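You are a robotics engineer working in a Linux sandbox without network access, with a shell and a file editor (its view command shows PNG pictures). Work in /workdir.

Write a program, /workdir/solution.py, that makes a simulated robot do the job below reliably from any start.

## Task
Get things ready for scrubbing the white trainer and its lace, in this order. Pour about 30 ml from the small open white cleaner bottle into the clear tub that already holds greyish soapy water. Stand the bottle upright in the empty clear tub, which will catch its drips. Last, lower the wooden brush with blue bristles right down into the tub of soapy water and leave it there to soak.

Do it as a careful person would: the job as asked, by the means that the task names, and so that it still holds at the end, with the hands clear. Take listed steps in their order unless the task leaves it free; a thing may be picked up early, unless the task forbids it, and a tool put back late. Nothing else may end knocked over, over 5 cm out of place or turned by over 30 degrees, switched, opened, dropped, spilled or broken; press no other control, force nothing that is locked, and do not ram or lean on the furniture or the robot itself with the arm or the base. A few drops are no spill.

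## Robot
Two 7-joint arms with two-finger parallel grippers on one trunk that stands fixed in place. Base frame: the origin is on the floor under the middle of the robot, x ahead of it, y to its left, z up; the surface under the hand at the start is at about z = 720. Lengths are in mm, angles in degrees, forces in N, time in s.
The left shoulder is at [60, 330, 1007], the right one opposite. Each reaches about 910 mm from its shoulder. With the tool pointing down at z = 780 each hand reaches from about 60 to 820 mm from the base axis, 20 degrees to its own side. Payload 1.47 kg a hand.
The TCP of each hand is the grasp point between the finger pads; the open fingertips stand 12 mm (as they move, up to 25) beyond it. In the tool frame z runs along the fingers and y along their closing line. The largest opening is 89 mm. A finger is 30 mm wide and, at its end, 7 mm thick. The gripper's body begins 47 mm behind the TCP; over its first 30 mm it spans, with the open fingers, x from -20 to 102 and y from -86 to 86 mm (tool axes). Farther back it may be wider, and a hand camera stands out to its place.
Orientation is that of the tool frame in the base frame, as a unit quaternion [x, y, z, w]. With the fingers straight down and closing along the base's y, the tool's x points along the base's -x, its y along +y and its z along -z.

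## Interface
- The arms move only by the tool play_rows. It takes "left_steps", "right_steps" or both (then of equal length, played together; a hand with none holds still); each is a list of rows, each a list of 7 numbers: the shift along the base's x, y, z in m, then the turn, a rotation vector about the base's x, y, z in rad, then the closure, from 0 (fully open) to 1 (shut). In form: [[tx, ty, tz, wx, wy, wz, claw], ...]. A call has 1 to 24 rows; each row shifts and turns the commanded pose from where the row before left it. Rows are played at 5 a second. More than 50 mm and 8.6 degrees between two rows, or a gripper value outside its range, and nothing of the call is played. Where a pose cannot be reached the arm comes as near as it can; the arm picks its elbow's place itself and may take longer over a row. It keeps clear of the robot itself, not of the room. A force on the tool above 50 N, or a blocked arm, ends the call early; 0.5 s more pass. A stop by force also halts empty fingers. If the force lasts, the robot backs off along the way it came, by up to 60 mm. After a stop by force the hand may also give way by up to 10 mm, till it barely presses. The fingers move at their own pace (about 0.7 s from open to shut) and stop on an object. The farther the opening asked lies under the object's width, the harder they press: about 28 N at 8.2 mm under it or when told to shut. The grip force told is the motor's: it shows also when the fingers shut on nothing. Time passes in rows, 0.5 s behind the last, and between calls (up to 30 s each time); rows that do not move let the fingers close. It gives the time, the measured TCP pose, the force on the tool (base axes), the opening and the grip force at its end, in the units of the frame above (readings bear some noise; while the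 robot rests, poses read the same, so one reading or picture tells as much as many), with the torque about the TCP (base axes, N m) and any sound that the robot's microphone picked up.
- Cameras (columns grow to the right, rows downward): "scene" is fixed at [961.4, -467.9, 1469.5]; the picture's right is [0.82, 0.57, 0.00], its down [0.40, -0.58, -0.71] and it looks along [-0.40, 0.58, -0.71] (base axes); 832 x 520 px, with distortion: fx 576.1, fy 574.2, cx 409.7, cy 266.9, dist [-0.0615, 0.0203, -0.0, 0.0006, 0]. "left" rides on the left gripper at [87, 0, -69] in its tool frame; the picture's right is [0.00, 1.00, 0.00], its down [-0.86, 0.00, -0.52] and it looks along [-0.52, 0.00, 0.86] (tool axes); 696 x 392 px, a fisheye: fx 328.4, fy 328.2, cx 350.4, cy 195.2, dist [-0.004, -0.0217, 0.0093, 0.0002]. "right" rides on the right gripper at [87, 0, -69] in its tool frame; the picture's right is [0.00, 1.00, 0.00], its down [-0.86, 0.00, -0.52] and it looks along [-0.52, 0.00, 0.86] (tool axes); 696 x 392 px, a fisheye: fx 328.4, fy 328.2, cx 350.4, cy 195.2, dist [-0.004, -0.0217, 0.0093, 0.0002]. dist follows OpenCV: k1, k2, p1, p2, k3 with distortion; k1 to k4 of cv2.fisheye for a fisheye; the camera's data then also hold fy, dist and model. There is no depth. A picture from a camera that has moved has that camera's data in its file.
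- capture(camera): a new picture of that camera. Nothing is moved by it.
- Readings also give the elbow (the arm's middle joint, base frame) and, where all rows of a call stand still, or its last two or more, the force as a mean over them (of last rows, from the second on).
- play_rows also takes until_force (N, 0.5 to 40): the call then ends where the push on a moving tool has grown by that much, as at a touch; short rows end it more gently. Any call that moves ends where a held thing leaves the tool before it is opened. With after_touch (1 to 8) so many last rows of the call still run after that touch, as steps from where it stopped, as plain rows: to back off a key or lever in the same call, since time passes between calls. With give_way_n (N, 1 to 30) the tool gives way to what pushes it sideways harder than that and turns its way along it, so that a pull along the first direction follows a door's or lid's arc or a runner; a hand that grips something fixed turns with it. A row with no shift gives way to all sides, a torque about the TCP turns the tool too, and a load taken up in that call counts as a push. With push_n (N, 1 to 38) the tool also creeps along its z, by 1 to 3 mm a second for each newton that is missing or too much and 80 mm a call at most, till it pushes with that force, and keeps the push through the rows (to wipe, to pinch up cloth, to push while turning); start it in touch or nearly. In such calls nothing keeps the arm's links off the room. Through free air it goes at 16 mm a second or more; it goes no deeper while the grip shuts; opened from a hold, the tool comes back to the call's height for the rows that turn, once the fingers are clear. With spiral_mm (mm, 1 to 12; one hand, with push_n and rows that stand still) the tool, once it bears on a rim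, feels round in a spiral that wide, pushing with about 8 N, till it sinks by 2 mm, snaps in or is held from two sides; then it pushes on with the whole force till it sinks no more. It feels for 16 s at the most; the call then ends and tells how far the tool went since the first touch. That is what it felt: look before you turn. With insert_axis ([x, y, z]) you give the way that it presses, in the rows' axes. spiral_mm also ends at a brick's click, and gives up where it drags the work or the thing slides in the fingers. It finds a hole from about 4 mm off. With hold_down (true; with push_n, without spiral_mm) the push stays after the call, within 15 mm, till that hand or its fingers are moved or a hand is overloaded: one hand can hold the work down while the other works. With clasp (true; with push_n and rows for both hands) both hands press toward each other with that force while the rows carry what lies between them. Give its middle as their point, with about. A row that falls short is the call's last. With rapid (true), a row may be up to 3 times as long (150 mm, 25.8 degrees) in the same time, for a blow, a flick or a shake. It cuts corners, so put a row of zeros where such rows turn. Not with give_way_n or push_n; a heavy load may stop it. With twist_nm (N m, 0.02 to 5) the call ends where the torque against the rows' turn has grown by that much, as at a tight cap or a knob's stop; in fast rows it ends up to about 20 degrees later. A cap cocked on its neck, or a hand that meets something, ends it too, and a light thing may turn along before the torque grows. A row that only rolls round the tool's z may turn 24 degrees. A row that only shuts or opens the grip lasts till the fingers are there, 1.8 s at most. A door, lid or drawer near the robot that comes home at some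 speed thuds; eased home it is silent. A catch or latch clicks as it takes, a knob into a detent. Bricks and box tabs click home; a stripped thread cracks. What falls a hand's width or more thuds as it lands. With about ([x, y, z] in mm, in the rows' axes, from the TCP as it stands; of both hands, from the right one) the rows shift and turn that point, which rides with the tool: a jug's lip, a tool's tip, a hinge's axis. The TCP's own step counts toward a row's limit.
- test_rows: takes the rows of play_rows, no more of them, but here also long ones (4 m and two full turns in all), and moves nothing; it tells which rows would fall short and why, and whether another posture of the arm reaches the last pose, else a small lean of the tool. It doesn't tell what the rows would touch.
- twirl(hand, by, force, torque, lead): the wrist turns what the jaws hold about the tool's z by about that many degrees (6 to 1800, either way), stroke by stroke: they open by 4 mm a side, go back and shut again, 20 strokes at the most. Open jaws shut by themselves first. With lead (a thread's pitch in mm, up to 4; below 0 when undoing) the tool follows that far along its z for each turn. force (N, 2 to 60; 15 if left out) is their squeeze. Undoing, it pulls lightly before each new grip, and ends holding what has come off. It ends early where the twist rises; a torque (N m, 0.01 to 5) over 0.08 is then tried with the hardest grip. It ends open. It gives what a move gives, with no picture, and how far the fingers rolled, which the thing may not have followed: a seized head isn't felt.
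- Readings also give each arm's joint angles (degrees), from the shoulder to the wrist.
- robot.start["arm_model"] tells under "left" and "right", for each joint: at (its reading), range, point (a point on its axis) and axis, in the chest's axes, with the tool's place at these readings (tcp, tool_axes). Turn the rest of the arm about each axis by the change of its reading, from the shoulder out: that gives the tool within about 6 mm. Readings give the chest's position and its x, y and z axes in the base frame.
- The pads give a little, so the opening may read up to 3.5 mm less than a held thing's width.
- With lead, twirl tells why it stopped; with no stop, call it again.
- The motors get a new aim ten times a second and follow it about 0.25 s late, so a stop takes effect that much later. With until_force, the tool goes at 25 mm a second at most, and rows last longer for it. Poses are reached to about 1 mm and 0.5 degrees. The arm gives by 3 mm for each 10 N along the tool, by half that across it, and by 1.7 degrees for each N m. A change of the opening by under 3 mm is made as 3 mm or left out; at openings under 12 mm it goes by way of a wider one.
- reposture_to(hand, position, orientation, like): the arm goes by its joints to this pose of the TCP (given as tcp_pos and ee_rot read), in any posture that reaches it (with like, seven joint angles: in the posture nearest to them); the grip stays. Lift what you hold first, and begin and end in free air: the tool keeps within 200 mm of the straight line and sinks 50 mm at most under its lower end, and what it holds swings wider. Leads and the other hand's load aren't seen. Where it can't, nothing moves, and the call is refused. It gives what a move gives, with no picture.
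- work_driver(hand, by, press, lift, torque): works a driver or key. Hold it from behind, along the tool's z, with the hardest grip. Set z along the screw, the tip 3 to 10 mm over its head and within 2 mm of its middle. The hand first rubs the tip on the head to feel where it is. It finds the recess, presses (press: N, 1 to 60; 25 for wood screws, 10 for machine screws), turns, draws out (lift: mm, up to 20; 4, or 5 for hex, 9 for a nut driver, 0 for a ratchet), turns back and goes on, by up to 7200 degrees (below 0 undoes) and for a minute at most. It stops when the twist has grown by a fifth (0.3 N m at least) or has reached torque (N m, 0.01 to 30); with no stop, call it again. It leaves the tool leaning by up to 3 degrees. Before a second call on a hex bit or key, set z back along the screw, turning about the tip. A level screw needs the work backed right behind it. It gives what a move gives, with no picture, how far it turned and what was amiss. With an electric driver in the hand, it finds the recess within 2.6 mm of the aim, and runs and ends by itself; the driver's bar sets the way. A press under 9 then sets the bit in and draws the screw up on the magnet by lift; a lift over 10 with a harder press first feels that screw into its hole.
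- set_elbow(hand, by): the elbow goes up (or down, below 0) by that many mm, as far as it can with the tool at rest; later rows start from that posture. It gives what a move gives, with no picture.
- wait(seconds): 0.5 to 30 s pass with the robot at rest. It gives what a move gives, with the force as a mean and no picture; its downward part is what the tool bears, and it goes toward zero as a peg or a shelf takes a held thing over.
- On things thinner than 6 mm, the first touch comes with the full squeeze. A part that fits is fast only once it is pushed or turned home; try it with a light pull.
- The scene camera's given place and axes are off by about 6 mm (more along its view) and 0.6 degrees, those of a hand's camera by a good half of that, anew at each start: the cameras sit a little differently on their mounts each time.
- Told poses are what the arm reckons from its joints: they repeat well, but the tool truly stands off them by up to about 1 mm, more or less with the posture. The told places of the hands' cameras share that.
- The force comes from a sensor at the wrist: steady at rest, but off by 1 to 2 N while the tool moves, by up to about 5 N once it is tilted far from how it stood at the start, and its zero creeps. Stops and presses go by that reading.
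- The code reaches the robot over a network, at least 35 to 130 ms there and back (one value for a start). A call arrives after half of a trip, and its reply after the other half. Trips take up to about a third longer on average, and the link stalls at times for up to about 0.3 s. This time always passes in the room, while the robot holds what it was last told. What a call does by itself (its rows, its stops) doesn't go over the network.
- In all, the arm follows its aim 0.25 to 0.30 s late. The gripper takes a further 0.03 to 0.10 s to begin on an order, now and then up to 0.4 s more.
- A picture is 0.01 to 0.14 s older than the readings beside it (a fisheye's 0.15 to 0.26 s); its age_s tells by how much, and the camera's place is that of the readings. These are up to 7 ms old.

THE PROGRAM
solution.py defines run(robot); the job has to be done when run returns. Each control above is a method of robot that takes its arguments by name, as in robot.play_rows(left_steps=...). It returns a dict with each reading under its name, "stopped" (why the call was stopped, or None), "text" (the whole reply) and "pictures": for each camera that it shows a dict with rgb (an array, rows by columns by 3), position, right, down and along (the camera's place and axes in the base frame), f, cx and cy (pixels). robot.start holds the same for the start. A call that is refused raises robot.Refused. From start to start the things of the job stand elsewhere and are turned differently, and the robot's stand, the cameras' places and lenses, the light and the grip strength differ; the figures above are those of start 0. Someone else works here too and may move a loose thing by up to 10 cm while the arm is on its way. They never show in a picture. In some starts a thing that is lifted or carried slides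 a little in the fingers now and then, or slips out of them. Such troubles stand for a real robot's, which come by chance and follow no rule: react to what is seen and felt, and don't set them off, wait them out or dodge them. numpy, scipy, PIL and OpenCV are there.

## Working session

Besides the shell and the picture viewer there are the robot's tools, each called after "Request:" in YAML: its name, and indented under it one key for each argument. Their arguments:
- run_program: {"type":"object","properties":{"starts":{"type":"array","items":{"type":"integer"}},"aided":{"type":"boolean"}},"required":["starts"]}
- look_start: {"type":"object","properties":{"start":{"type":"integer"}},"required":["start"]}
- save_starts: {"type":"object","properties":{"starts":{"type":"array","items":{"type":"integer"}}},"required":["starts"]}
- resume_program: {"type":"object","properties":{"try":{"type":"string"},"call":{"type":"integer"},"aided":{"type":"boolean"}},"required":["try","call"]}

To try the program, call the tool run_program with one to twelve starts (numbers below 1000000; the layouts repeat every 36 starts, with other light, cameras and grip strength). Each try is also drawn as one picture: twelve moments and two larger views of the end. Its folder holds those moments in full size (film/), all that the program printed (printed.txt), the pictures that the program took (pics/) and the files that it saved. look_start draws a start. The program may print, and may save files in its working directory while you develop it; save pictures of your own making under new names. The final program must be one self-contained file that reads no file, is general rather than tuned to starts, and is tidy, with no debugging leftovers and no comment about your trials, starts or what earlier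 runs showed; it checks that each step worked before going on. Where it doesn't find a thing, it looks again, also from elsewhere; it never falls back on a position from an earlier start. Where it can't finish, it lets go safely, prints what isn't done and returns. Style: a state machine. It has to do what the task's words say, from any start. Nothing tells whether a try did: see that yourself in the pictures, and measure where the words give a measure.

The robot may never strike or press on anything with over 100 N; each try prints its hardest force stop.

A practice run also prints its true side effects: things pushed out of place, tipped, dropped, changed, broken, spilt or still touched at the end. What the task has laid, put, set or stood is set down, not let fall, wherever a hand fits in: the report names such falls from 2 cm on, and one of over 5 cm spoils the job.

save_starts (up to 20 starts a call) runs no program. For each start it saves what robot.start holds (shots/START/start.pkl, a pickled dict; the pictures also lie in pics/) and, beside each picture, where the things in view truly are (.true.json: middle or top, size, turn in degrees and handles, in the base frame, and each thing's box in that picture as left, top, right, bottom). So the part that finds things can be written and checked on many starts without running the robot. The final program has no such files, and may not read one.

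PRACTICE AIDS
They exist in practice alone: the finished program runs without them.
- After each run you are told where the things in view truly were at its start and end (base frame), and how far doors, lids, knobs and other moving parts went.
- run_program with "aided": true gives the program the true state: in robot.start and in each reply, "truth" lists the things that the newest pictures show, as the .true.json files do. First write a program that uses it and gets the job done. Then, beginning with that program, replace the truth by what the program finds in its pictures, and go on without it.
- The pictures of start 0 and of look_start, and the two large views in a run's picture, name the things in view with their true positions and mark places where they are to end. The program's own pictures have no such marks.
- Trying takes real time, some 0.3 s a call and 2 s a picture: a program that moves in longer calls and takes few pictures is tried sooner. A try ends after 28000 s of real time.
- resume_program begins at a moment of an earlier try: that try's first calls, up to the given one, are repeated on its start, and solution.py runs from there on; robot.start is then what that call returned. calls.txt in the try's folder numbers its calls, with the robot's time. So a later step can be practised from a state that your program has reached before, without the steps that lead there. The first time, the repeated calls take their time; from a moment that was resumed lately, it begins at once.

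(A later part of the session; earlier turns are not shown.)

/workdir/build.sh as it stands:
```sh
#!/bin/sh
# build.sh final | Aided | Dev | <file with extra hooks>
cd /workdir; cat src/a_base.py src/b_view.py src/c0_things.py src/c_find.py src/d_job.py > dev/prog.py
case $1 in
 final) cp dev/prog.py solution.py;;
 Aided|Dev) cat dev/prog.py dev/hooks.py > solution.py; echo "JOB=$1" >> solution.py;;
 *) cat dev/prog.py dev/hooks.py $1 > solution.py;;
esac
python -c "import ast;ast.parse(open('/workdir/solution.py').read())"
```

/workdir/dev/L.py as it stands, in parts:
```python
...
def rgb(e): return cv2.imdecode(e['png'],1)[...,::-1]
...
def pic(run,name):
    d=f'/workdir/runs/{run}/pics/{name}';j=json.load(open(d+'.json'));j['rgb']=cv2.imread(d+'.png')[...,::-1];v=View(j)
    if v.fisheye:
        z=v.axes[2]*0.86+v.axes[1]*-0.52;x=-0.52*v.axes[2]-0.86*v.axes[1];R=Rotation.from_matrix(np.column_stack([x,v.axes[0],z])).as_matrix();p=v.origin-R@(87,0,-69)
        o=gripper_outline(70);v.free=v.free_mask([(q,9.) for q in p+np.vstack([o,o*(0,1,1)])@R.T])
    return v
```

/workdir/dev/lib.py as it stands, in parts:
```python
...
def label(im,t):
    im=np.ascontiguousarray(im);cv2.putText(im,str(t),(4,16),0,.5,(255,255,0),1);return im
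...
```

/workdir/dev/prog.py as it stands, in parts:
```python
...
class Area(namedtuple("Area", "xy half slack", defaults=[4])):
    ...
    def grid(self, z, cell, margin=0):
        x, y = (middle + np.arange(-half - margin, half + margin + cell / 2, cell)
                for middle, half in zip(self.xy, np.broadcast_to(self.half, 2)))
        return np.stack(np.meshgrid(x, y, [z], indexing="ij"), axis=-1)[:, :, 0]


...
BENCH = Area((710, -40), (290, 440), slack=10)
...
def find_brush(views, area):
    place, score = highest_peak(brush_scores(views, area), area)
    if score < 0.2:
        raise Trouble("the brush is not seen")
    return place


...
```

View /workdir/runs/038_start1076/film.png

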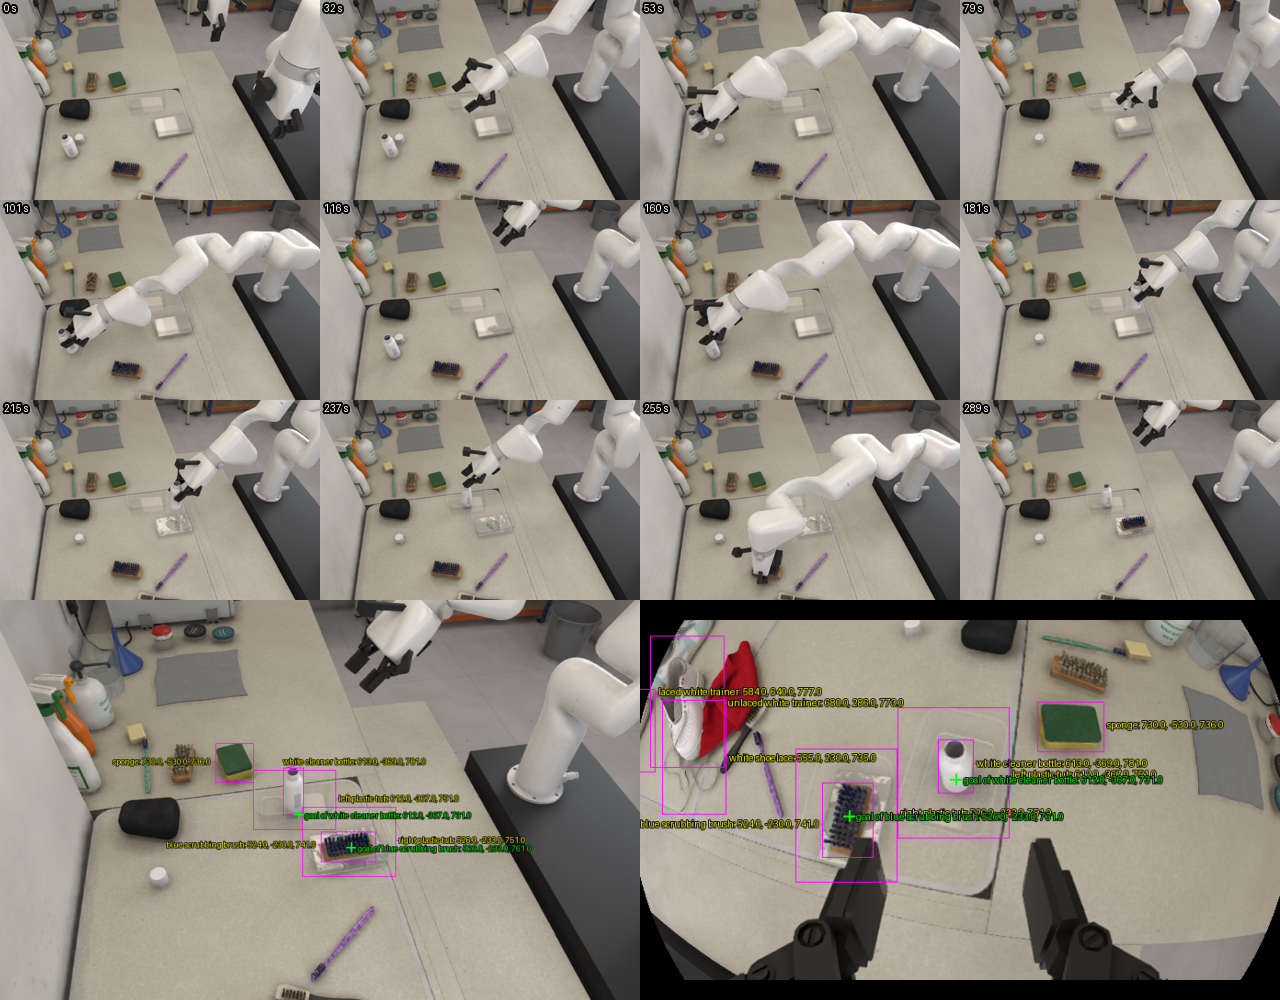

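```bash
cd /workdir; ./build.sh final; cmp solution.py dev/solution_v6.py && echo same; cat src/b_view.py src/c_find.py
```

```text
same


# ---------------------------------------------------------------- pictures

class View:
    """A picture with its camera's geometry and the part of it that the robot does not hide."""

    def __init__(self, picture, hidden_by=(), error=0):
        self.rgb = np.asarray(picture["rgb"], np.float32)
        self.origin = np.array(picture["position"], float) - error
        self.axes = np.array([picture["right"], picture["down"], picture["along"]], float)
        self.focal = np.array([picture["f"], picture.get("fy", picture["f"])])
        self.centre = np.array([picture["cx"], picture["cy"]])
        self.distortion = np.array(picture.get("dist", np.zeros(5)), float)
        self.fisheye = picture.get("model") == "fisheye"
        self.free = self.free_mask(hidden_by)

    def project(self, points):
        """Pixel columns and rows of points; those behind the camera fall far outside the picture."""
        x, y, z = np.moveaxis((np.asarray(points, float) - self.origin) @ self.axes.T, -1, 0)
        k = self.distortion
        ahead = z > 0.3 * np.hypot(x, y)
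        z = np.where(ahead, z, 1.0)
        if self.fisheye:
            radius = np.hypot(x, y) + 1e-9
            angle = np.arctan2(radius, z)
            gain = angle * np.polyval([k[3], k[2], k[1], k[0], 1], angle ** 2) / radius
            u, v = x * gain, y * gain
        else:
            x, y = x / z, y / z
            square = x * x + y * y
            gain = np.polyval([k[4], k[1], k[0], 1], square)
            u = x * gain + 2 * k[2] * x * y + k[3] * (square + 2 * x * x)
            v = y * gain + 2 * k[3] * x * y + k[2] * (square + 2 * y * y)
        return np.where(ahead[..., None], np.stack([u, v], axis=-1) * self.focal + self.centre, -1e4)

    def free_mask(self, spheres):
        """1 for the pixels that show the room, 0 for those at the lens's edge or behind one of the spheres."""
        height, width = self.rgb.shape[:2]
        pixels = np.dstack(np.meshgrid(np.linspace(1, width - 2, width // 3), np.linspace(1, height - 2, height // 3)))
        distorted = ((pixels - self.centre) / self.focal).reshape(-1, 1, 2)
        straight = (cv2.fisheye if self.fisheye else cv2).undistortPoints(distorted, np.eye(3), self.distortion)
        rays = cv2.convertPointsToHomogeneous(straight)[:, 0] @ self.axes
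        rays /= np.linalg.norm(rays, axis=1, keepdims=True)
        free = rays @ self.axes[2] > 0.5
        for middle, radius in spheres:
            offset = middle - self.origin
            free &= rays @ offset < np.sqrt(max(offset @ offset - radius ** 2, 0))
        return cv2.resize(np.float32(free).reshape(pixels.shape[:2]), (width, height))

    def sample(self, image, points):
        """Values of an image of this view at points in space, 0 outside it."""
        pixels = self.project(points).astype(np.float32)
        grid = pixels.reshape(-1, pixels.shape[-2], 2)
        return cv2.remap(image, grid, None, cv2.INTER_LINEAR).reshape(pixels.shape[:-1] + image.shape[2:])

    def top_view(self, area, z, cell, margin):
        """Log colours on a level grid over an area, and how well each point of it is seen, from 0 to 1."""
        points = area.grid(z, cell, margin)
        rays = self.origin - points
        pixels_per_mm = self.focal[0] * rays[..., 2] / (rays ** 2).sum(axis=-1)
        seen = self.sample(np.dstack([self.rgb, self.free]), points)
        free = cv2.erode((seen[..., 3] > 0.99).astype(np.float32), np.ones((5, 5)))
        return np.log(seen[..., :3] + 10), (free * np.clip(pixels_per_mm, 0, 1)).astype(np.float32)


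class Area(namedtuple("Area", "xy half slack", defaults=[4])):
    """A part of the bench to search: its middle, its half size along x and y, and how far a view of it may be off."""

    def grid(self, z, cell, margin=0):
        x, y = (middle + np.arange(-half - margin, half + margin + cell / 2, cell)
                for middle, half in zip(self.xy, np.broadcast_to(self.half, 2)))
        return np.stack(np.meshgrid(x, y, [z], indexing="ij"), axis=-1)[:, :, 0]


# ---------------------------------------------------------------- the held bottle

def polish(score, start, scale):
    """The nearby maximum of a score."""
    simplex = start + np.eye(len(start) + 1, len(start)) * scale
    fit = optimize.minimize(lambda x: -score(x), start, method="Nelder-Mead",
                            options={"initial_simplex": simplex, "xatol": 0.03, "fatol": 1e-3})
    return fit.x, -fit.fun


def log_light(view):
    return np.log(cv2.GaussianBlur(view.rgb.mean(axis=2), (0, 0), 0.7) + 10)


def rim_contrast(view, light, axis):
    """A score for places of a bottle's mouth: how well a bright rim shows there round a dark inside."""
    rings = np.array([ring(np.zeros(3), axis, MOUTH_RADIUS + offset) for offset in (0, -1.2, 1.2)])

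    def contrast(middles):
        rim, inner, outer = np.moveaxis(view.sample(light, middles[..., None, None, :] + rings), -2, 0)
        shown = np.minimum(inner, outer) > 2
        return (shown * (np.tanh(3 * (rim - inner)) + np.tanh(6 * np.minimum(rim - outer, rim - inner)))).mean(axis=-1)

    return contrast


def find_mouth(view, guess, axis):
    """Middle of a near bottle's mouth, or None if it is not seen."""
    contrast = rim_contrast(view, log_light(view), axis)
    across = unit(np.cross(axis, np.cross(view.axes[0], axis)))
    steps = np.array(list(itertools.product(np.arange(-7, 7.1, 0.7), np.arange(-18, 18.1, 0.7), range(-42, 10, 3))))
    middles = guess + steps @ np.array([across, np.cross(axis, across), axis])
    scores = np.concatenate([contrast(part) for part in np.array_split(middles, 8)])
    middle, score = polish(contrast, middles[scores.argmax()], 0.5)
    return middle if score > 0.6 else None


def off_axis(view, points, middle, axis):
    """How far from a ring's middle the rays from the camera to points pass through the ring's plane."""
    rays = points - view.origin
    crossings = view.origin + rays * ((middle - view.origin) @ axis / (rays @ axis))[..., None]
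    return np.linalg.norm(crossings - middle, axis=-1)


def find_lean(view, mouth, axis, hinge, play):
    """Mouth and rough axis of a near bottle that is likely to have pivoted about a hinge by play degrees at most.

    The axis is told by the edges below the mouth: the neck's lower end, inside and outside, and the shoulder.
    """
    light = log_light(view)
    edges = ((NECK_LENGTH, NECK_RADIUS, 0.4), (NECK_LENGTH, NECK_RADIUS + 1.2, 1), (SHOULDER_DEPTH, BOTTLE_RADIUS, 1))

    def sharpness(top, now_axis, depth, radius):
        middle, outward = top - depth * now_axis, ring(np.zeros(3), now_axis, 1.0, 72)
        points = middle + radius * outward
        shown = (off_axis(view, points, top, now_axis) - MOUTH_RADIUS) * np.sign(radius - MOUTH_RADIUS) > 1.4
        across = np.array([-4.5, -1.5, 1.5, 4.5]) * np.linalg.norm(middle - view.origin) / view.focal[0]
        steps = np.diff(view.sample(light, points + across[:, None, None] * outward), axis=0)
        inner, edge, outer = np.abs(ndimage.uniform_filter1d(steps, 5, mode="wrap"))
        return shown @ np.tanh((edge - (inner + outer) / 2) / 0.1)

    def fit(pivot):
        now_axis = turn(hinge, pivot) @ axis
        top, contrast = polish(rim_contrast(view, light, now_axis), mouth, (0.5, 0.5, 2))
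        score = 40 * contrast + sum(share * sharpness(top, now_axis, depth, radius) for depth, radius, share in edges)
        return score - min((pivot / play) ** 2, 5), top, now_axis

    return max(map(fit, range(-24, 25)), key=lambda result: result[0])[1:]


def look_into_bottle(view, mouth, axis, hinge, play):
    """Ml of cleaner in the nearly upright bottle (None if no level shows), and the bottle's true axis.

    Two rings show through the mouth: where the teal cleaner meets the wall, and the edge of the dark bottom, which
    refraction lifts by a quarter of the depth. They tell the level unless it is shallow or seen from straight above.
    The axis may be off by up to play degrees about the hinge.
    """
    colour = np.log(cv2.GaussianBlur(view.rgb, (0, 0), 0.8) + 10)
    features = np.dstack([colour.mean(axis=2), colour[..., 1] - colour[..., 0]])
    spokes = ring(np.zeros(3), axis, 1.0, 60)

    def edge(lift, levels, pivot, lean):
        """How much darker and greener it is just inside a ring than outside, where the neck shows it."""
        rotation = turn(hinge, pivot) @ turn(np.cross(axis, hinge), lean)
        now_axis, outward = rotation @ axis, spokes @ rotation.T
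        depths = np.reshape(levels, (-1, 1, 1)) * now_axis[2] - INNER_RADIUS * outward[:, 2:]
        rise = depths / now_axis[2] * now_axis if lift == 1 else lift * depths * UP
        points = mouth - INNER_HEIGHT * now_axis + INNER_RADIUS * outward + rise
        outer, inner = points + 0.7 * outward, points - 0.7 * outward
        shown = 1.0
        for depth in (0, NECK_LENGTH):
            margin = NECK_RADIUS - 0.1 - off_axis(view, outer, mouth - depth * now_axis, now_axis)
            shown = shown * np.clip(2 * margin, 0, 1)
        step = view.sample(features, inner) - view.sample(features, outer)
        return -shown * step[..., 0], shown * step[..., 1]

    def agreement(levels, pivot, lean):
        darker, greener = edge(1, levels, pivot, lean)
        surface = np.tanh(greener / 0.07) + 0.5 * np.tanh(darker / 0.2)
        darker, greener = edge(0.25, levels, pivot, lean)
        floor = np.tanh(darker / 0.25) - 0.5 * np.tanh(np.maximum(greener, 0) / 0.07)
        return (surface + floor).sum(axis=1) - 2 * (pivot / play) ** 2 - lean ** 2

    levels, pivots = np.arange(1.0, 80.0), np.arange(-play, play + 0.1, 0.25)
    scores = np.array([agreement(levels, pivot, 0) for pivot in pivots])
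    row, column = np.unravel_index(scores.argmax(), scores.shape)
    (level, pivot, lean), score = polish(lambda x: agreement(*x)[0], np.array([levels[column], pivots[row], 0]),
                                         (1.0, 0.2, 0.3))
    if score < 8:
        raise Trouble("the inside of the bottle is not made out")
    _, greener = edge(1, level, pivot, lean)
    teal = greener.any() and np.median(greener[greener != 0]) > 0.026
    true_axis = turn(hinge, pivot) @ axis
    seen_aslant = np.linalg.norm(np.cross(view.origin - mouth, true_axis)) > 8.5
    return np.pi * INNER_RADIUS ** 2 * level / 1000 if teal and seen_aslant and level > 10 else None, true_axis
```

Request:
run_program:
  starts: [1092,1093,1094,1095,1096,1097,1098,1099,1100,1101,1102,1103]

```text
start 1092: the program ran to its end; ended at 256 s after 139 calls; force stops 0; side effects: none; picture: runs/039_start1092/film.png
truly, at the start (base frame, mm): white cleaner bottle middle [904.0, 66.0, 777.0], turned -5.0 degrees; right plastic tub middle [613.0, -12.0, 751.0], turned -76.0 degrees; left plastic tub middle [659.0, -190.0, 751.0], turned -104.0 degrees; blue scrubbing brush middle [808.0, 166.0, 737.0], turned 113.0 degrees
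truly, at the end (base frame, mm): white cleaner bottle middle [658.0, -189.0, 781.0], turned -29.0 degrees; right plastic tub middle [613.0, -12.0, 751.0], turned -76.0 degrees; left plastic tub middle [659.0, -190.0, 751.0], turned -104.0 degrees; blue scrubbing brush middle [612.0, -11.0, 741.0], turned -166.0 degrees; white shoelace middle [555.0, 429.0, 735.0]; unlaced white trainer middle [680.0, 486.0, 773.0], turned -138.0 degrees; black suede brush middle [630.0, 259.0, 730.0], turned -20.0 degrees; sponge middle [730.0, -330.0, 736.0]; purple toothbrush middle [574.0, 161.0, 728.0], turned 40.0 degrees; red cloth middle [739.0, 354.0, 733.0], its own corners [[571.0, 359.0, 743.0], [752.0, 344.0, 725.0], [831.0, 437.0, 723.0], [788.0, 363.0, 773.0]], 45% lying open
truly, parts that move: spray bottle trigger turns from 0 (shut) to 20 (open) degrees: -0 at the start, -0 to -0 on the way, -0 at the end
take_brush: the hand met something beside the brush
Done: about 31 ml poured, the bottle stands in the empty tub, the brush soaks.

start 1093: the program ran to its end; ended at 191 s after 108 calls; force stops 0; side effects: none; picture: runs/039_start1093/film.png
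truly, at the start (base frame, mm): white cleaner bottle middle [850.0, -29.0, 777.0], turned 179.0 degrees; right plastic tub middle [580.0, 10.0, 751.0], turned 0.0 degrees; left plastic tub middle [618.0, -171.0, 751.0], turned -88.0 degrees; blue scrubbing brush middle [832.0, 134.0, 737.0], turned -150.0 degrees; purple toothbrush middle [574.0, 162.0, 728.0], turned 40.0 degrees; black suede brush middle [630.0, 259.0, 730.0], turned -20.0 degrees; white shoelace middle [555.0, 430.0, 735.0]
truly, at the end (base frame, mm): white cleaner bottle middle [616.0, -169.0, 781.0], turned 175.0 degrees; right plastic tub middle [580.0, 10.0, 751.0], turned 0.0 degrees; left plastic tub middle [618.0, -171.0, 751.0], turned -88.0 degrees; blue scrubbing brush middle [581.0, 14.0, 741.0], turned 91.0 degrees; white shoelace middle [555.0, 430.0, 735.0]; unlaced white trainer middle [680.0, 486.0, 773.0], turned -138.0 degrees; black suede brush middle [630.0, 259.0, 730.0], turned -20.0 degrees; sponge middle [730.0, -330.0, 736.0]; purple toothbrush middle [574.0, 162.0, 728.0], turned 40.0 degrees; red cloth middle [739.0, 354.0, 733.0], its own corners [[571.0, 359.0, 743.0], [752.0, 344.0, 725.0], [830.0, 437.0, 723.0], [788.0, 363.0, 773.0]], 45% lying open
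truly, parts that move: spray bottle trigger turns from 0 (shut) to 20 (open) degrees: -0 at the start, -0 to -0 on the way, -0 at the end
Done: about 30 ml poured, the bottle stands in the empty tub, the brush soaks.

start 1094: the program ran to its end; ended at 298 s after 160 calls; force stops 0; side effects: none; picture: runs/039_start1094/film.png
truly, at the start (base frame, mm): white cleaner bottle middle [870.0, 183.0, 777.0], turned -116.0 degrees; right plastic tub middle [580.0, 60.0, 751.0], turned 0.0 degrees; left plastic tub middle [650.0, -110.0, 751.0], turned -90.0 degrees; blue scrubbing brush middle [747.0, 144.0, 737.0], turned 81.0 degrees; purple toothbrush middle [574.0, 211.0, 728.0], turned 40.0 degrees; black suede brush middle [630.0, 309.0, 730.0], turned -20.0 degrees; white shoelace middle [555.0, 479.0, 735.0]
truly, at the end (base frame, mm): white cleaner bottle middle [650.0, -108.0, 781.0], turned -143.0 degrees; right plastic tub middle [575.0, 57.0, 751.0], turned 0.0 degrees; left plastic tub middle [650.0, -110.0, 751.0], turned -90.0 degrees; blue scrubbing brush middle [578.0, 68.0, 741.0], turned 85.0 degrees; white shoelace middle [555.0, 479.0, 735.0]; black suede brush middle [630.0, 309.0, 730.0], turned -20.0 degrees; purple toothbrush middle [574.0, 211.0, 728.0], turned 40.0 degrees; unlaced white trainer middle [680.0, 536.0, 773.0], turned -138.0 degrees; red cloth middle [739.0, 404.0, 733.0], its own corners [[571.0, 409.0, 743.0], [752.0, 394.0, 725.0], [831.0, 487.0, 723.0], [788.0, 413.0, 773.0]], 45% lying open; sponge middle [730.0, -280.0, 736.0]
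truly, parts that move: spray bottle trigger turns from 0 (shut) to 20 (open) degrees: -0 at the start, -0 to -0 on the way, -0 at the end
take_brush: the hand met something beside the brush
Done: about 29 ml poured, the bottle stands in the empty tub, the brush soaks.

start 1095: the program ran to its end; ended at 386 s after 216 calls; force stops 0; side effects: none; picture: runs/039_start1095/film.png
truly, at the start (base frame, mm): white cleaner bottle middle [924.0, 141.0, 777.0], turned -74.0 degrees; right plastic tub middle [625.0, 114.0, 751.0], turned 77.0 degrees; left plastic tub middle [650.0, -60.0, 751.0], turned -90.0 degrees; blue scrubbing brush middle [824.0, 250.0, 737.0], turned -89.0 degrees; sponge middle [730.0, -230.0, 736.0]
truly, at the end (base frame, mm): white cleaner bottle middle [652.0, -60.0, 781.0], turned -104.0 degrees; right plastic tub middle [625.0, 114.0, 751.0], turned 77.0 degrees; left plastic tub middle [650.0, -60.0, 751.0], turned -90.0 degrees; blue scrubbing brush middle [622.0, 112.0, 741.0], turned -12.0 degrees; white shoelace middle [555.0, 530.0, 735.0]; purple toothbrush middle [574.0, 262.0, 728.0], turned 40.0 degrees; black suede brush middle [630.0, 359.0, 730.0], turned -20.0 degrees; red cloth middle [739.0, 454.0, 733.0], its own corners [[571.0, 459.0, 743.0], [752.0, 444.0, 725.0], [830.0, 537.0, 723.0], [788.0, 463.0, 773.0]], 45% lying open; unlaced white trainer middle [680.0, 586.0, 773.0], turned -138.0 degrees; sponge middle [730.0, -230.0, 736.0]
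truly, parts that move: spray bottle trigger turns from 0 (shut) to 20 (open) degrees: -0 at the start, -0 to -0 on the way, -0 at the end; small spray bottle trigger turns from 0 (shut) to 20 (open) degrees: -0 at the start, -0 to -0 on the way, -0 at the end
take_brush: the hand met something beside the brush
take_brush: the held thing has slipped
soak_brush: the held thing has slipped
Done: about 30 ml poured, the bottle stands in the empty tub, the brush soaks.

start 1096: the program ran to its end; ended at 218 s after 130 calls; force stops 0; side effects: none; picture: runs/039_start1096/film.png
truly, at the start (base frame, mm): white cleaner bottle middle [759.0, -49.0, 777.0], turned 45.0 degrees; right plastic tub middle [594.0, 15.0, 751.0], turned 95.0 degrees; left plastic tub middle [700.0, -160.0, 751.0], turned -90.0 degrees; blue scrubbing brush middle [866.0, 137.0, 737.0], turned 106.0 degrees
truly, at the end (base frame, mm): white cleaner bottle middle [699.0, -160.0, 781.0], turned 68.0 degrees; right plastic tub middle [594.0, 15.0, 751.0], turned 95.0 degrees; left plastic tub middle [700.0, -160.0, 751.0], turned -90.0 degrees; blue scrubbing brush middle [596.0, 15.0, 741.0], turned -175.0 degrees; white shoelace middle [605.0, 429.0, 735.0]; unlaced white trainer middle [730.0, 486.0, 773.0], turned -138.0 degrees; black suede brush middle [680.0, 259.0, 730.0], turned -20.0 degrees; purple toothbrush middle [624.0, 161.0, 728.0], turned 40.0 degrees; sponge middle [780.0, -330.0, 736.0]; red cloth middle [789.0, 354.0, 733.0], its own corners [[621.0, 359.0, 743.0], [802.0, 344.0, 725.0], [881.0, 437.0, 723.0], [838.0, 363.0, 773.0]], 45% lying open
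truly, parts that move: spray bottle trigger turns from 0 (shut) to 20 (open) degrees: -0 at the start, -0 to -0 on the way, -0 at the end
Done: about 31 ml poured, the bottle stands in the empty tub, the brush soaks.

start 1097: the program ran to its end; ended at 191 s after 108 calls; force stops 0; side effects: none; picture: runs/039_start1097/film.png
truly, at the start (base frame, mm): white cleaner bottle middle [776.0, -107.0, 777.0], turned 130.0 degrees; right plastic tub middle [580.0, 10.0, 751.0], turned 0.0 degrees; left plastic tub middle [650.0, -160.0, 751.0], turned -90.0 degrees; blue scrubbing brush middle [699.0, 166.0, 737.0], turned -97.0 degrees; purple toothbrush middle [574.0, 161.0, 728.0], turned 40.0 degrees; black suede brush middle [630.0, 259.0, 730.0], turned -20.0 degrees; white shoelace middle [555.0, 429.0, 735.0]
truly, at the end (base frame, mm): white cleaner bottle middle [654.0, -163.0, 781.0], turned 128.0 degrees; right plastic tub middle [581.0, 10.0, 751.0], turned 0.0 degrees; left plastic tub middle [650.0, -160.0, 751.0], turned -90.0 degrees; blue scrubbing brush middle [585.0, 15.0, 741.0], turned -91.0 degrees; white shoelace middle [555.0, 429.0, 735.0]; unlaced white trainer middle [680.0, 486.0, 773.0], turned -138.0 degrees; black suede brush middle [630.0, 259.0, 730.0], turned -20.0 degrees; sponge middle [730.0, -330.0, 736.0]; purple toothbrush middle [574.0, 161.0, 728.0], turned 40.0 degrees; red cloth middle [739.0, 354.0, 733.0], its own corners [[571.0, 359.0, 743.0], [752.0, 344.0, 725.0], [831.0, 437.0, 723.0], [788.0, 363.0, 773.0]], 45% lying open
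truly, parts that move: spray bottle trigger turns from 0 (shut) to 20 (open) degrees: -0 at the start, -0 to -0 on the way, -0 at the end
Done: about 30 ml poured, the bottle stands in the empty tub, the brush soaks.

start 1098: the program ran to its end; ended at 191 s after 106 calls; force stops 0; side effects: none; picture: runs/039_start1098/film.png
truly, at the start (base frame, mm): white cleaner bottle middle [917.0, 123.0, 777.0], turned 135.0 degrees; right plastic tub middle [580.0, 10.0, 751.0], turned 0.0 degrees; left plastic tub middle [630.0, -178.0, 751.0], turned -80.0 degrees; blue scrubbing brush middle [744.0, 107.0, 737.0], turned -158.0 degrees; purple toothbrush middle [574.0, 162.0, 728.0], turned 40.0 degrees; black suede brush middle [630.0, 259.0, 730.0], turned -20.0 degrees; white shoelace middle [555.0, 430.0, 735.0]
truly, at the end (base frame, mm): white cleaner bottle middle [631.0, -174.0, 781.0], turned 104.0 degrees; right plastic tub middle [580.0, 10.0, 751.0], turned 0.0 degrees; left plastic tub middle [630.0, -178.0, 751.0], turned -80.0 degrees; blue scrubbing brush middle [586.0, 21.0, 741.0], turned 90.0 degrees; white shoelace middle [555.0, 430.0, 735.0]; unlaced white trainer middle [680.0, 486.0, 773.0], turned -138.0 degrees; black suede brush middle [630.0, 259.0, 730.0], turned -20.0 degrees; sponge middle [730.0, -330.0, 736.0]; purple toothbrush middle [574.0, 162.0, 728.0], turned 40.0 degrees; red cloth middle [739.0, 354.0, 733.0], its own corners [[571.0, 359.0, 743.0], [752.0, 344.0, 725.0], [830.0, 437.0, 723.0], [788.0, 363.0, 773.0]], 45% lying open
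truly, parts that move: spray bottle trigger turns from 0 (shut) to 20 (open) degrees: -0 at the start, -0 to -0 on the way, -0 at the end
Done: about 31 ml poured, the bottle stands in the empty tub, the brush soaks.

start 1099: the program ran to its end; ended at 268 s after 153 calls; force stops 0; side effects: none; picture: runs/039_start1099/film.png
truly, at the start (base frame, mm): white cleaner bottle middle [903.0, 88.0, 777.0], turned 53.0 degrees; right plastic tub middle [580.0, 10.0, 751.0], turned 0.0 degrees; left plastic tub middle [650.0, -160.0, 751.0], turned -90.0 degrees; blue scrubbing brush middle [787.0, 185.0, 737.0], turned -40.0 degrees; purple toothbrush middle [574.0, 161.0, 728.0], turned 40.0 degrees
truly, at the end (base frame, mm): white cleaner bottle middle [654.0, -155.0, 781.0], turned 33.0 degrees; right plastic tub middle [580.0, 10.0, 751.0], turned 0.0 degrees; left plastic tub middle [650.0, -160.0, 751.0], turned -90.0 degrees; blue scrubbing brush middle [581.0, 18.0, 741.0], turned -91.0 degrees; white shoelace middle [555.0, 429.0, 735.0]; unlaced white trainer middle [680.0, 486.0, 773.0], turned -138.0 degrees; black suede brush middle [630.0, 259.0, 730.0], turned -20.0 degrees; sponge middle [730.0, -330.0, 736.0]; purple toothbrush middle [574.0, 161.0, 728.0], turned 40.0 degrees; red cloth middle [739.0, 354.0, 733.0], its own corners [[571.0, 359.0, 743.0], [752.0, 344.0, 725.0], [831.0, 437.0, 723.0], [788.0, 363.0, 773.0]], 45% lying open
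truly, parts that move: spray bottle trigger turns from 0 (shut) to 20 (open) degrees: -0 at the start, -0 to -0 on the way, -0 at the end
take_brush: the held thing has slipped
Done: about 30 ml poured, the bottle stands in the empty tub, the brush soaks.

start 1100: the program ran to its end; ended at 200 s after 111 calls; force stops 0; side effects: none; picture: runs/039_start1100/film.png
truly, at the start (base frame, mm): white cleaner bottle middle [805.0, -235.0, 777.0], turned -66.0 degrees; right plastic tub middle [582.0, -54.0, 751.0], turned 75.0 degrees; left plastic tub middle [650.0, -210.0, 751.0], turned -90.0 degrees; blue scrubbing brush middle [772.0, 51.0, 737.0], turned -8.0 degrees; purple toothbrush middle [574.0, 111.0, 728.0], turned 40.0 degrees
truly, at the end (base frame, mm): white cleaner bottle middle [652.0, -203.0, 781.0], turned -60.0 degrees; right plastic tub middle [582.0, -54.0, 751.0], turned 75.0 degrees; left plastic tub middle [650.0, -210.0, 751.0], turned -90.0 degrees; blue scrubbing brush middle [585.0, -53.0, 741.0], turned -15.0 degrees; white shoelace middle [555.0, 379.0, 735.0]; unlaced white trainer middle [680.0, 436.0, 773.0], turned -138.0 degrees; sponge middle [730.0, -380.0, 736.0]; black suede brush middle [630.0, 209.0, 730.0], turned -20.0 degrees; red cloth middle [739.0, 304.0, 733.0], its own corners [[571.0, 309.0, 743.0], [752.0, 294.0, 725.0], [830.0, 387.0, 723.0], [788.0, 313.0, 773.0]], 45% lying open; purple toothbrush middle [574.0, 111.0, 728.0], turned 40.0 degrees
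truly, parts that move: spray bottle trigger turns from 0 (shut) to 20 (open) degrees: -0 at the start, -0 to -0 on the way, -0 at the end; small spray bottle trigger turns from 0 (shut) to 20 (open) degrees: -0 at the start, -0 to -0 on the way, -0 at the end
Done: about 30 ml poured, the bottle stands in the empty tub, the brush soaks.

start 1101: the program ran to its end; ended at 181 s after 107 calls; force stops 0; side effects: none; picture: runs/039_start1101/film.png
truly, at the start (base frame, mm): white cleaner bottle middle [758.0, -9.0, 777.0], turned -81.0 degrees; right plastic tub middle [617.0, 0.0, 751.0], turned 1.0 degrees; left plastic tub middle [650.0, -160.0, 751.0], turned -90.0 degrees; blue scrubbing brush middle [771.0, 91.0, 737.0], turned -170.0 degrees; purple toothbrush middle [574.0, 162.0, 728.0], turned 40.0 degrees
truly, at the end (base frame, mm): white cleaner bottle middle [650.0, -160.0, 781.0], turned -90.0 degrees; right plastic tub middle [617.0, 0.0, 751.0], turned 1.0 degrees; left plastic tub middle [650.0, -160.0, 751.0], turned -90.0 degrees; blue scrubbing brush middle [615.0, -3.0, 741.0], turned 92.0 degrees; white shoelace middle [555.0, 430.0, 735.0]; unlaced white trainer middle [680.0, 486.0, 773.0], turned -138.0 degrees; black suede brush middle [630.0, 259.0, 730.0], turned -20.0 degrees; sponge middle [730.0, -330.0, 736.0]; purple toothbrush middle [574.0, 162.0, 728.0], turned 40.0 degrees; red cloth middle [739.0, 354.0, 733.0], its own corners [[571.0, 359.0, 743.0], [752.0, 344.0, 725.0], [830.0, 437.0, 723.0], [788.0, 363.0, 773.0]], 45% lying open
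truly, parts that move: spray bottle trigger turns from 0 (shut) to 20 (open) degrees: -0 at the start, -0 to -0 on the way, -0 at the end
Done: about 30 ml poured, the bottle stands in the empty tub, the brush soaks.

start 1102: the program ran to its end; ended at 192 s after 108 calls; force stops 0; side effects: none; picture: runs/039_start1102/film.png
truly, at the start (base frame, mm): white cleaner bottle middle [807.0, -87.0, 777.0], turned -172.0 degrees; right plastic tub middle [630.0, 10.0, 751.0], turned 0.0 degrees; left plastic tub middle [662.0, -169.0, 751.0], turned 87.0 degrees; blue scrubbing brush middle [839.0, 153.0, 737.0], turned 111.0 degrees
truly, at the end (base frame, mm): white cleaner bottle middle [661.0, -171.0, 781.0], turned -170.0 degrees; right plastic tub middle [630.0, 10.0, 751.0], turned 0.0 degrees; left plastic tub middle [662.0, -169.0, 751.0], turned 87.0 degrees; blue scrubbing brush middle [634.0, 10.0, 741.0], turned 88.0 degrees; white shoelace middle [605.0, 429.0, 735.0]; unlaced white trainer middle [730.0, 486.0, 773.0], turned -138.0 degrees; black suede brush middle [680.0, 259.0, 730.0], turned -20.0 degrees; purple toothbrush middle [624.0, 161.0, 728.0], turned 40.0 degrees; sponge middle [780.0, -330.0, 736.0]; red cloth middle [789.0, 354.0, 733.0], its own corners [[621.0, 359.0, 743.0], [802.0, 344.0, 725.0], [881.0, 437.0, 723.0], [838.0, 363.0, 773.0]], 45% lying open
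truly, parts that move: spray bottle trigger turns from 0 (shut) to 20 (open) degrees: -0 at the start, -0 to -0 on the way, -0 at the end
Done: about 31 ml poured, the bottle stands in the empty tub, the brush soaks.

start 1103: the program ran to its end; ended at 191 s after 110 calls; force stops 0; side effects: none; picture: runs/039_start1103/film.png
truly, at the start (base frame, mm): white cleaner bottle middle [858.0, 24.0, 777.0], turned 4.0 degrees; right plastic tub middle [580.0, 10.0, 751.0], turned 0.0 degrees; left plastic tub middle [678.0, -167.0, 751.0], turned -81.0 degrees; blue scrubbing brush middle [804.0, 205.0, 737.0], turned -159.0 degrees; purple toothbrush middle [574.0, 161.0, 728.0], turned 40.0 degrees
truly, at the end (base frame, mm): white cleaner bottle middle [680.0, -165.0, 781.0], turned -7.0 degrees; right plastic tub middle [580.0, 10.0, 751.0], turned 0.0 degrees; left plastic tub middle [678.0, -167.0, 751.0], turned -81.0 degrees; blue scrubbing brush middle [582.0, 9.0, 741.0], turned 90.0 degrees; white shoelace middle [555.0, 429.0, 735.0]; unlaced white trainer middle [680.0, 486.0, 773.0], turned -138.0 degrees; black suede brush middle [630.0, 259.0, 730.0], turned -20.0 degrees; sponge middle [730.0, -330.0, 736.0]; purple toothbrush middle [574.0, 161.0, 728.0], turned 40.0 degrees; red cloth middle [739.0, 354.0, 733.0], its own corners [[571.0, 359.0, 743.0], [752.0, 344.0, 725.0], [831.0, 437.0, 723.0], [788.0, 363.0, 773.0]], 45% lying open
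truly, parts that move: spray bottle trigger turns from 0 (shut) to 20 (open) degrees: -0 at the start, -0 to -0 on the way, -0 at the end
Done: about 31 ml poured, the bottle stands in the empty tub, the brush soaks.
```

```bash
cd /workdir; cd dev; python t_pa.py '039*'; for r in 1092 1094 1095; do ls ../runs/039_start$r/pics | grep -v json | awk -F_ '$1>70' | grep -v scene | tr '\n' ' '; echo; done; sed -n '70,175p' ../runs/039_start1095/calls.txt | grep -v capture | awk '{printf "%s:%s:%s ", $1,$2,substr($4,1,4)}'
```

```text
039_start1092 ['31'] [1868, 1910, 1919, 1948, 1958, 1981, 1987, 1992, 1992, 2004, 2028]
039_start1093 ['30'] []
039_start1094 ['29'] [1373, 1389, 1644, 1776, 1787, 1802, 1831]
039_start1095 ['30'] [1483, 1725, 1788, 1928, 1954, 1963, 1985]
039_start1096 ['31'] [1988, 1997, 2002, 2002, 2019, 2026, 2029, 2031, 2048]
039_start1097 ['30'] [1863, 1903, 1939, 1957, 2006, 2024]
039_start1098 ['31'] [1927, 1958, 1963, 1972, 1991, 1992]
039_start1099 ['30'] [1351, 1502, 1520, 1593, 1687, 1903, 1919]
039_start1100 ['30'] [1561, 1571, 1579, 1583, 1596, 1611, 1644, 1668, 1674, 1850, 1881]
039_start1101 ['30'] [1896, 1918, 1920, 1931, 1948, 1966, 1967]
039_start1102 ['31'] [2073, 2109, 2112, 2112, 2119, 2120, 2126, 2151]
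039_start1103 ['31'] [1505, 1571, 1760, 1785, 1787, 1820]
071_left.png 080_left.png 085_left.png 090_left.png 104_left.png 105_right.png 110_left.png 111_right.png 116_left.png 117_right.png 122_left.png 127_left.png 133_left.png 140_left.png 144_left.png 152_left.png 
073_left.png 081_left.png 086_left.png 091_left.png 104_left.png 105_right.png 110_left.png 111_right.png 116_left.png 117_right.png 122_left.png 127_left.png 133_left.png 145_left.png 150_left.png 156_left.png 163_left.png 167_left.png 174_left.png 
079_left.png 084_left.png 089_left.png 102_left.png 103_right.png 108_left.png 109_right.png 114_left.png 115_right.png 120_left.png 125_left.png 131_left.png 144_left.png 145_right.png 150_left.png 151_right.png 156_left.png 157_right.png 162_left.png 167_left.png 173_left.png 186_left.png 187_right.png 192_left.png 193_right.png 197_left.png 198_right.png 203_left.png 208_left.png 214_left.png 221_left.png 225_left.png 232_left.png 
70:130.9:repo 71:132.0:wait 74:134.4:play 75:136.9:play 76:138.0:wait 79:140.2:play 80:141.5:play 81:144.5:play 82:146.1:wait 83:147.8:play 84:150.8:play 85:152.2:play 86:155.2:repo 87:156.3:wait 91:158.4:repo 92:159.8:repo 93:160.9:wait 96:162.6:repo 97:164.0:repo 98:165.1:wait 101:193.2:repo 102:194.8:repo 103:195.8:wait 106:198.2:play 107:201.5:play 108:202.5:wait 111:204.7:play 112:205.9:play 113:208.8:play 114:209.9:wait 117:212.4:play 118:214.1:play 119:215.7:wait 120:217.4:play 121:218.9:play 122:221.1:play 123:222.7:play 124:224.0:play 125:227.1:repo 126:228.1:wait 130:231.7:repo 131:234.2:repo 132:235.2:wait 135:237.8:repo 136:239.7:repo 137:240.8:wait 140:264.8:repo 141:266.2:repo 142:267.3:wait 145:269.6:play 146:272.9:play 147:274.0:wait 150:276.1:play 151:277.3:play 152:280.3:play 153:281.3:wait 156:283.9:play 157:285.4:play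 158:286.9:play 159:288.4:wait 160:290.2:play 161:291.8:play 162:294.0:play 163:295.0:play 164:298.1:repo 165:299.1:wait 169:301.8:repo 170:303.3:repo 171:304.4:wait 174:306.1:repo 175:307.6:repo 
```

View /workdir/runs/039_start1095/film.png

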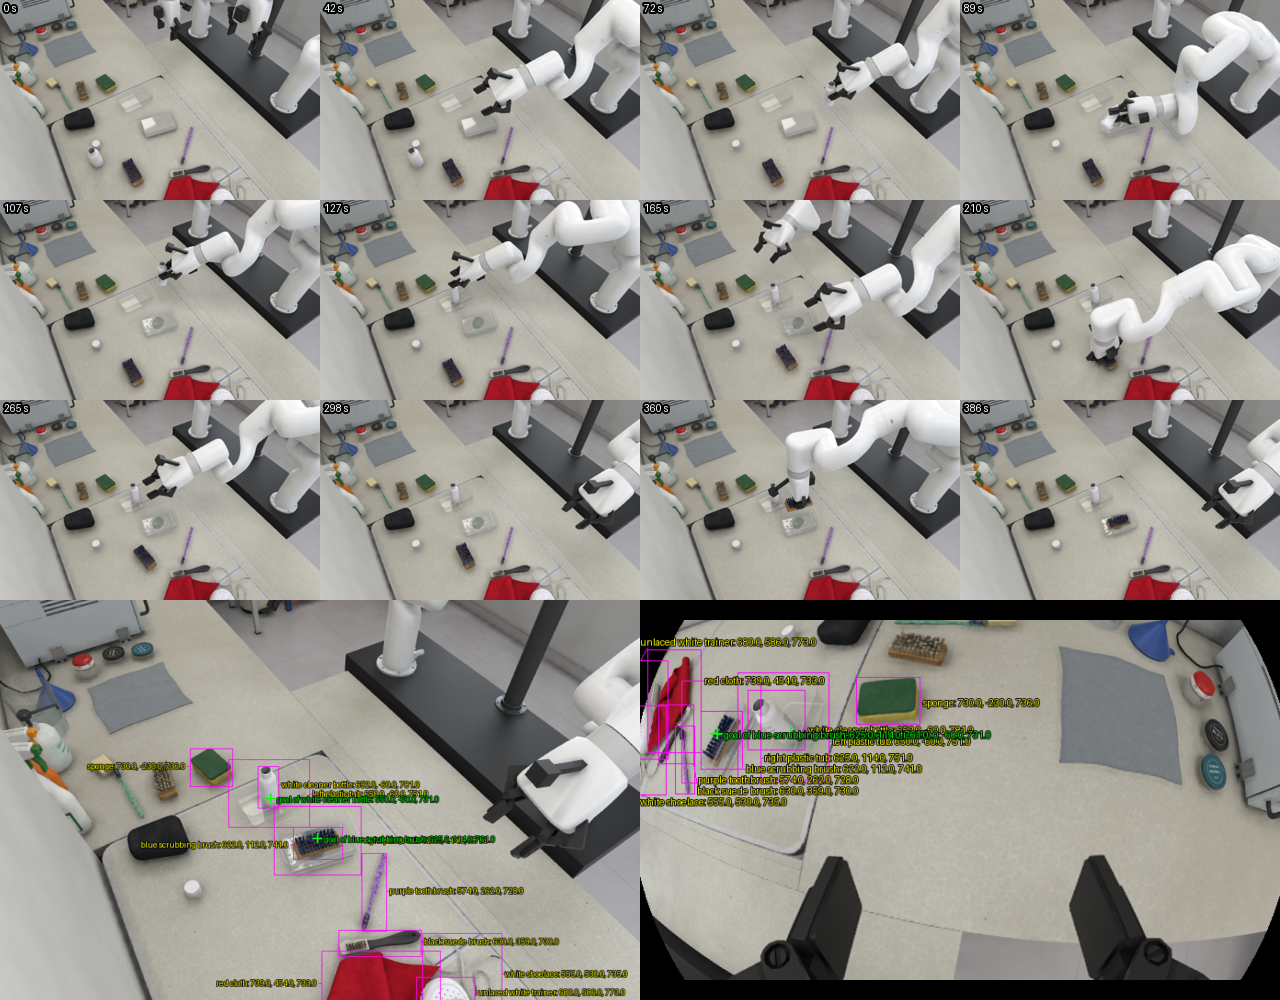

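```bash
cd /workdir/dev && python - <<'E'
from L import *
ims=[]
for run,names in (('039_start1092',['090_left','104_left','133_left','140_left']),('039_start1094',['091_left','104_left','133_left','156_left']),('039_start1095',['084_left','102_left','131_left','173_left']),('039_start1094',['163_left','167_left','174_left'])):
    for n in names:
        v=pic(run,n);ims.append(label(cv2.resize(v.rgb[:, 100:600].astype(np.uint8),None,fx=.68,fy=.68),run[-4:]+' '+n))
grid(ims,4,'a')
for run,names in (('039_start1092',['085_left','090_left','104_left','122_left','127_left']),('039_start1094',['081_left','086_left','091_left','104_left','122_left','127_left','145_left']),('039_start1095',['079_left','084_left','102_left','120_left','125_left','162_left','167_left','203_left'])):
    for n in names:
        try: b=find_brush([pic(run,n)],BENCH);print(run,n,np.round(b.xy),round(b.yaw))
        except Trouble as t: print(run,n,t)
E
sed -n '70,100p' ../runs/039_start1092/calls.txt | awk '{printf "%s:%s:%s ", $1,$2,substr($4,1,4)}'; echo;  sed -n '70,160p' ../runs/039_start1094/calls.txt | awk '{printf "%s:%s:%s ", $1,$2,substr($4,1,4)}'
```

```text
039_start1092 085_left [807. 166.] -70
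039_start1092 090_left [809. 166.] -68
039_start1092 104_left the brush is not seen
039_start1092 122_left [745. 136.] -60
039_start1092 127_left [744. 135.] -56
039_start1094 081_left the brush is not seen
039_start1094 086_left [747. 147.] 80
039_start1094 091_left [749. 143.] 80
039_start1094 104_left the brush is not seen
039_start1094 122_left [684. 110.] 79
039_start1094 127_left [686. 110.] 80
039_start1094 145_left [684. 113.] -13
039_start1095 079_left the brush is not seen
039_start1095 084_left [824. 249.] 89
039_start1095 102_left the brush is not seen
039_start1095 120_left [749. 224.] -89
039_start1095 125_left [747. 225.] -87
039_start1095 162_left [755. 221.] -84
039_start1095 167_left [753. 222.] -82
039_start1095 203_left [749. 215.] 84
70:137.2:repo 71:138.3:wait 72:138.4:capt 73:138.6:capt 74:140.8:play 75:144.1:play 76:145.2:wait 77:145.3:capt 78:145.5:capt 79:148.3:play 80:149.7:play 81:152.9:play 82:154.5:wait 83:156.3:play 84:159.4:play 85:160.8:play 86:161.7:play 87:164.8:repo 88:165.9:wait 89:166.0:capt 90:166.2:capt 91:166.3:capt 92:168.1:repo 93:169.6:repo 94:170.7:wait 95:170.8:capt 96:171.0:capt 97:172.7:repo 98:174.2:repo 99:175.3:wait 100:175.4:capt 
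70:141.0:repo 71:142.2:wait 72:142.3:capt 73:142.6:capt 74:144.9:play 75:148.4:play 76:149.5:wait 77:149.7:capt 78:149.9:capt 79:152.0:play 80:153.2:play 81:155.7:play 82:157.3:wait 83:159.2:play 84:162.2:play 85:163.9:play 86:167.0:repo 87:168.1:wait 88:168.3:capt 89:168.5:capt 90:168.7:capt 91:171.3:repo 92:172.9:repo 93:174.0:wait 94:174.2:capt 95:174.4:capt 96:176.8:repo 97:178.4:repo 98:179.5:wait 99:179.6:capt 100:179.8:capt 101:205.8:repo 102:207.5:repo 103:208.6:wait 104:208.7:capt 105:209.0:capt 106:212.3:play 107:215.5:play 108:216.6:wait 109:216.8:capt 110:217.0:capt 111:220.0:play 112:221.3:play 113:224.3:play 114:225.5:wait 115:225.6:capt 116:225.8:capt 117:228.3:play 118:229.9:play 119:233.2:play 120:235.0:play 121:237.1:play 122:240.1:play 123:241.4:play 124:243.3:repo 125:244.4:wait 126:244.6:capt 127:244.8:capt 128:246.9:play 129:249.0:play 130:250.1:wait 131:250.2:capt 132:250.4:capt 133:252.5:play 134:254.0:play 135:257.0:play 136:258.2:wait 137:258.3:capt 138:258.5:capt 139:261.1:play 140:262.7:play 141:264.3:play 142:267.4:play 143:268.5:wait 144:268.7:capt 145:268.9:capt 146:272.3:play 147:273.4:wait 148:273.6:capt 149:273.8:capt 150:279.4:play 151:281.6:play 152:283.7:play 153:286.9:play 154:288.1:wait 155:288.2:capt 156:288.4:capt 157:291.9:wait 158:294.0:play 159:295.5:play 160:297.7:repo 
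```

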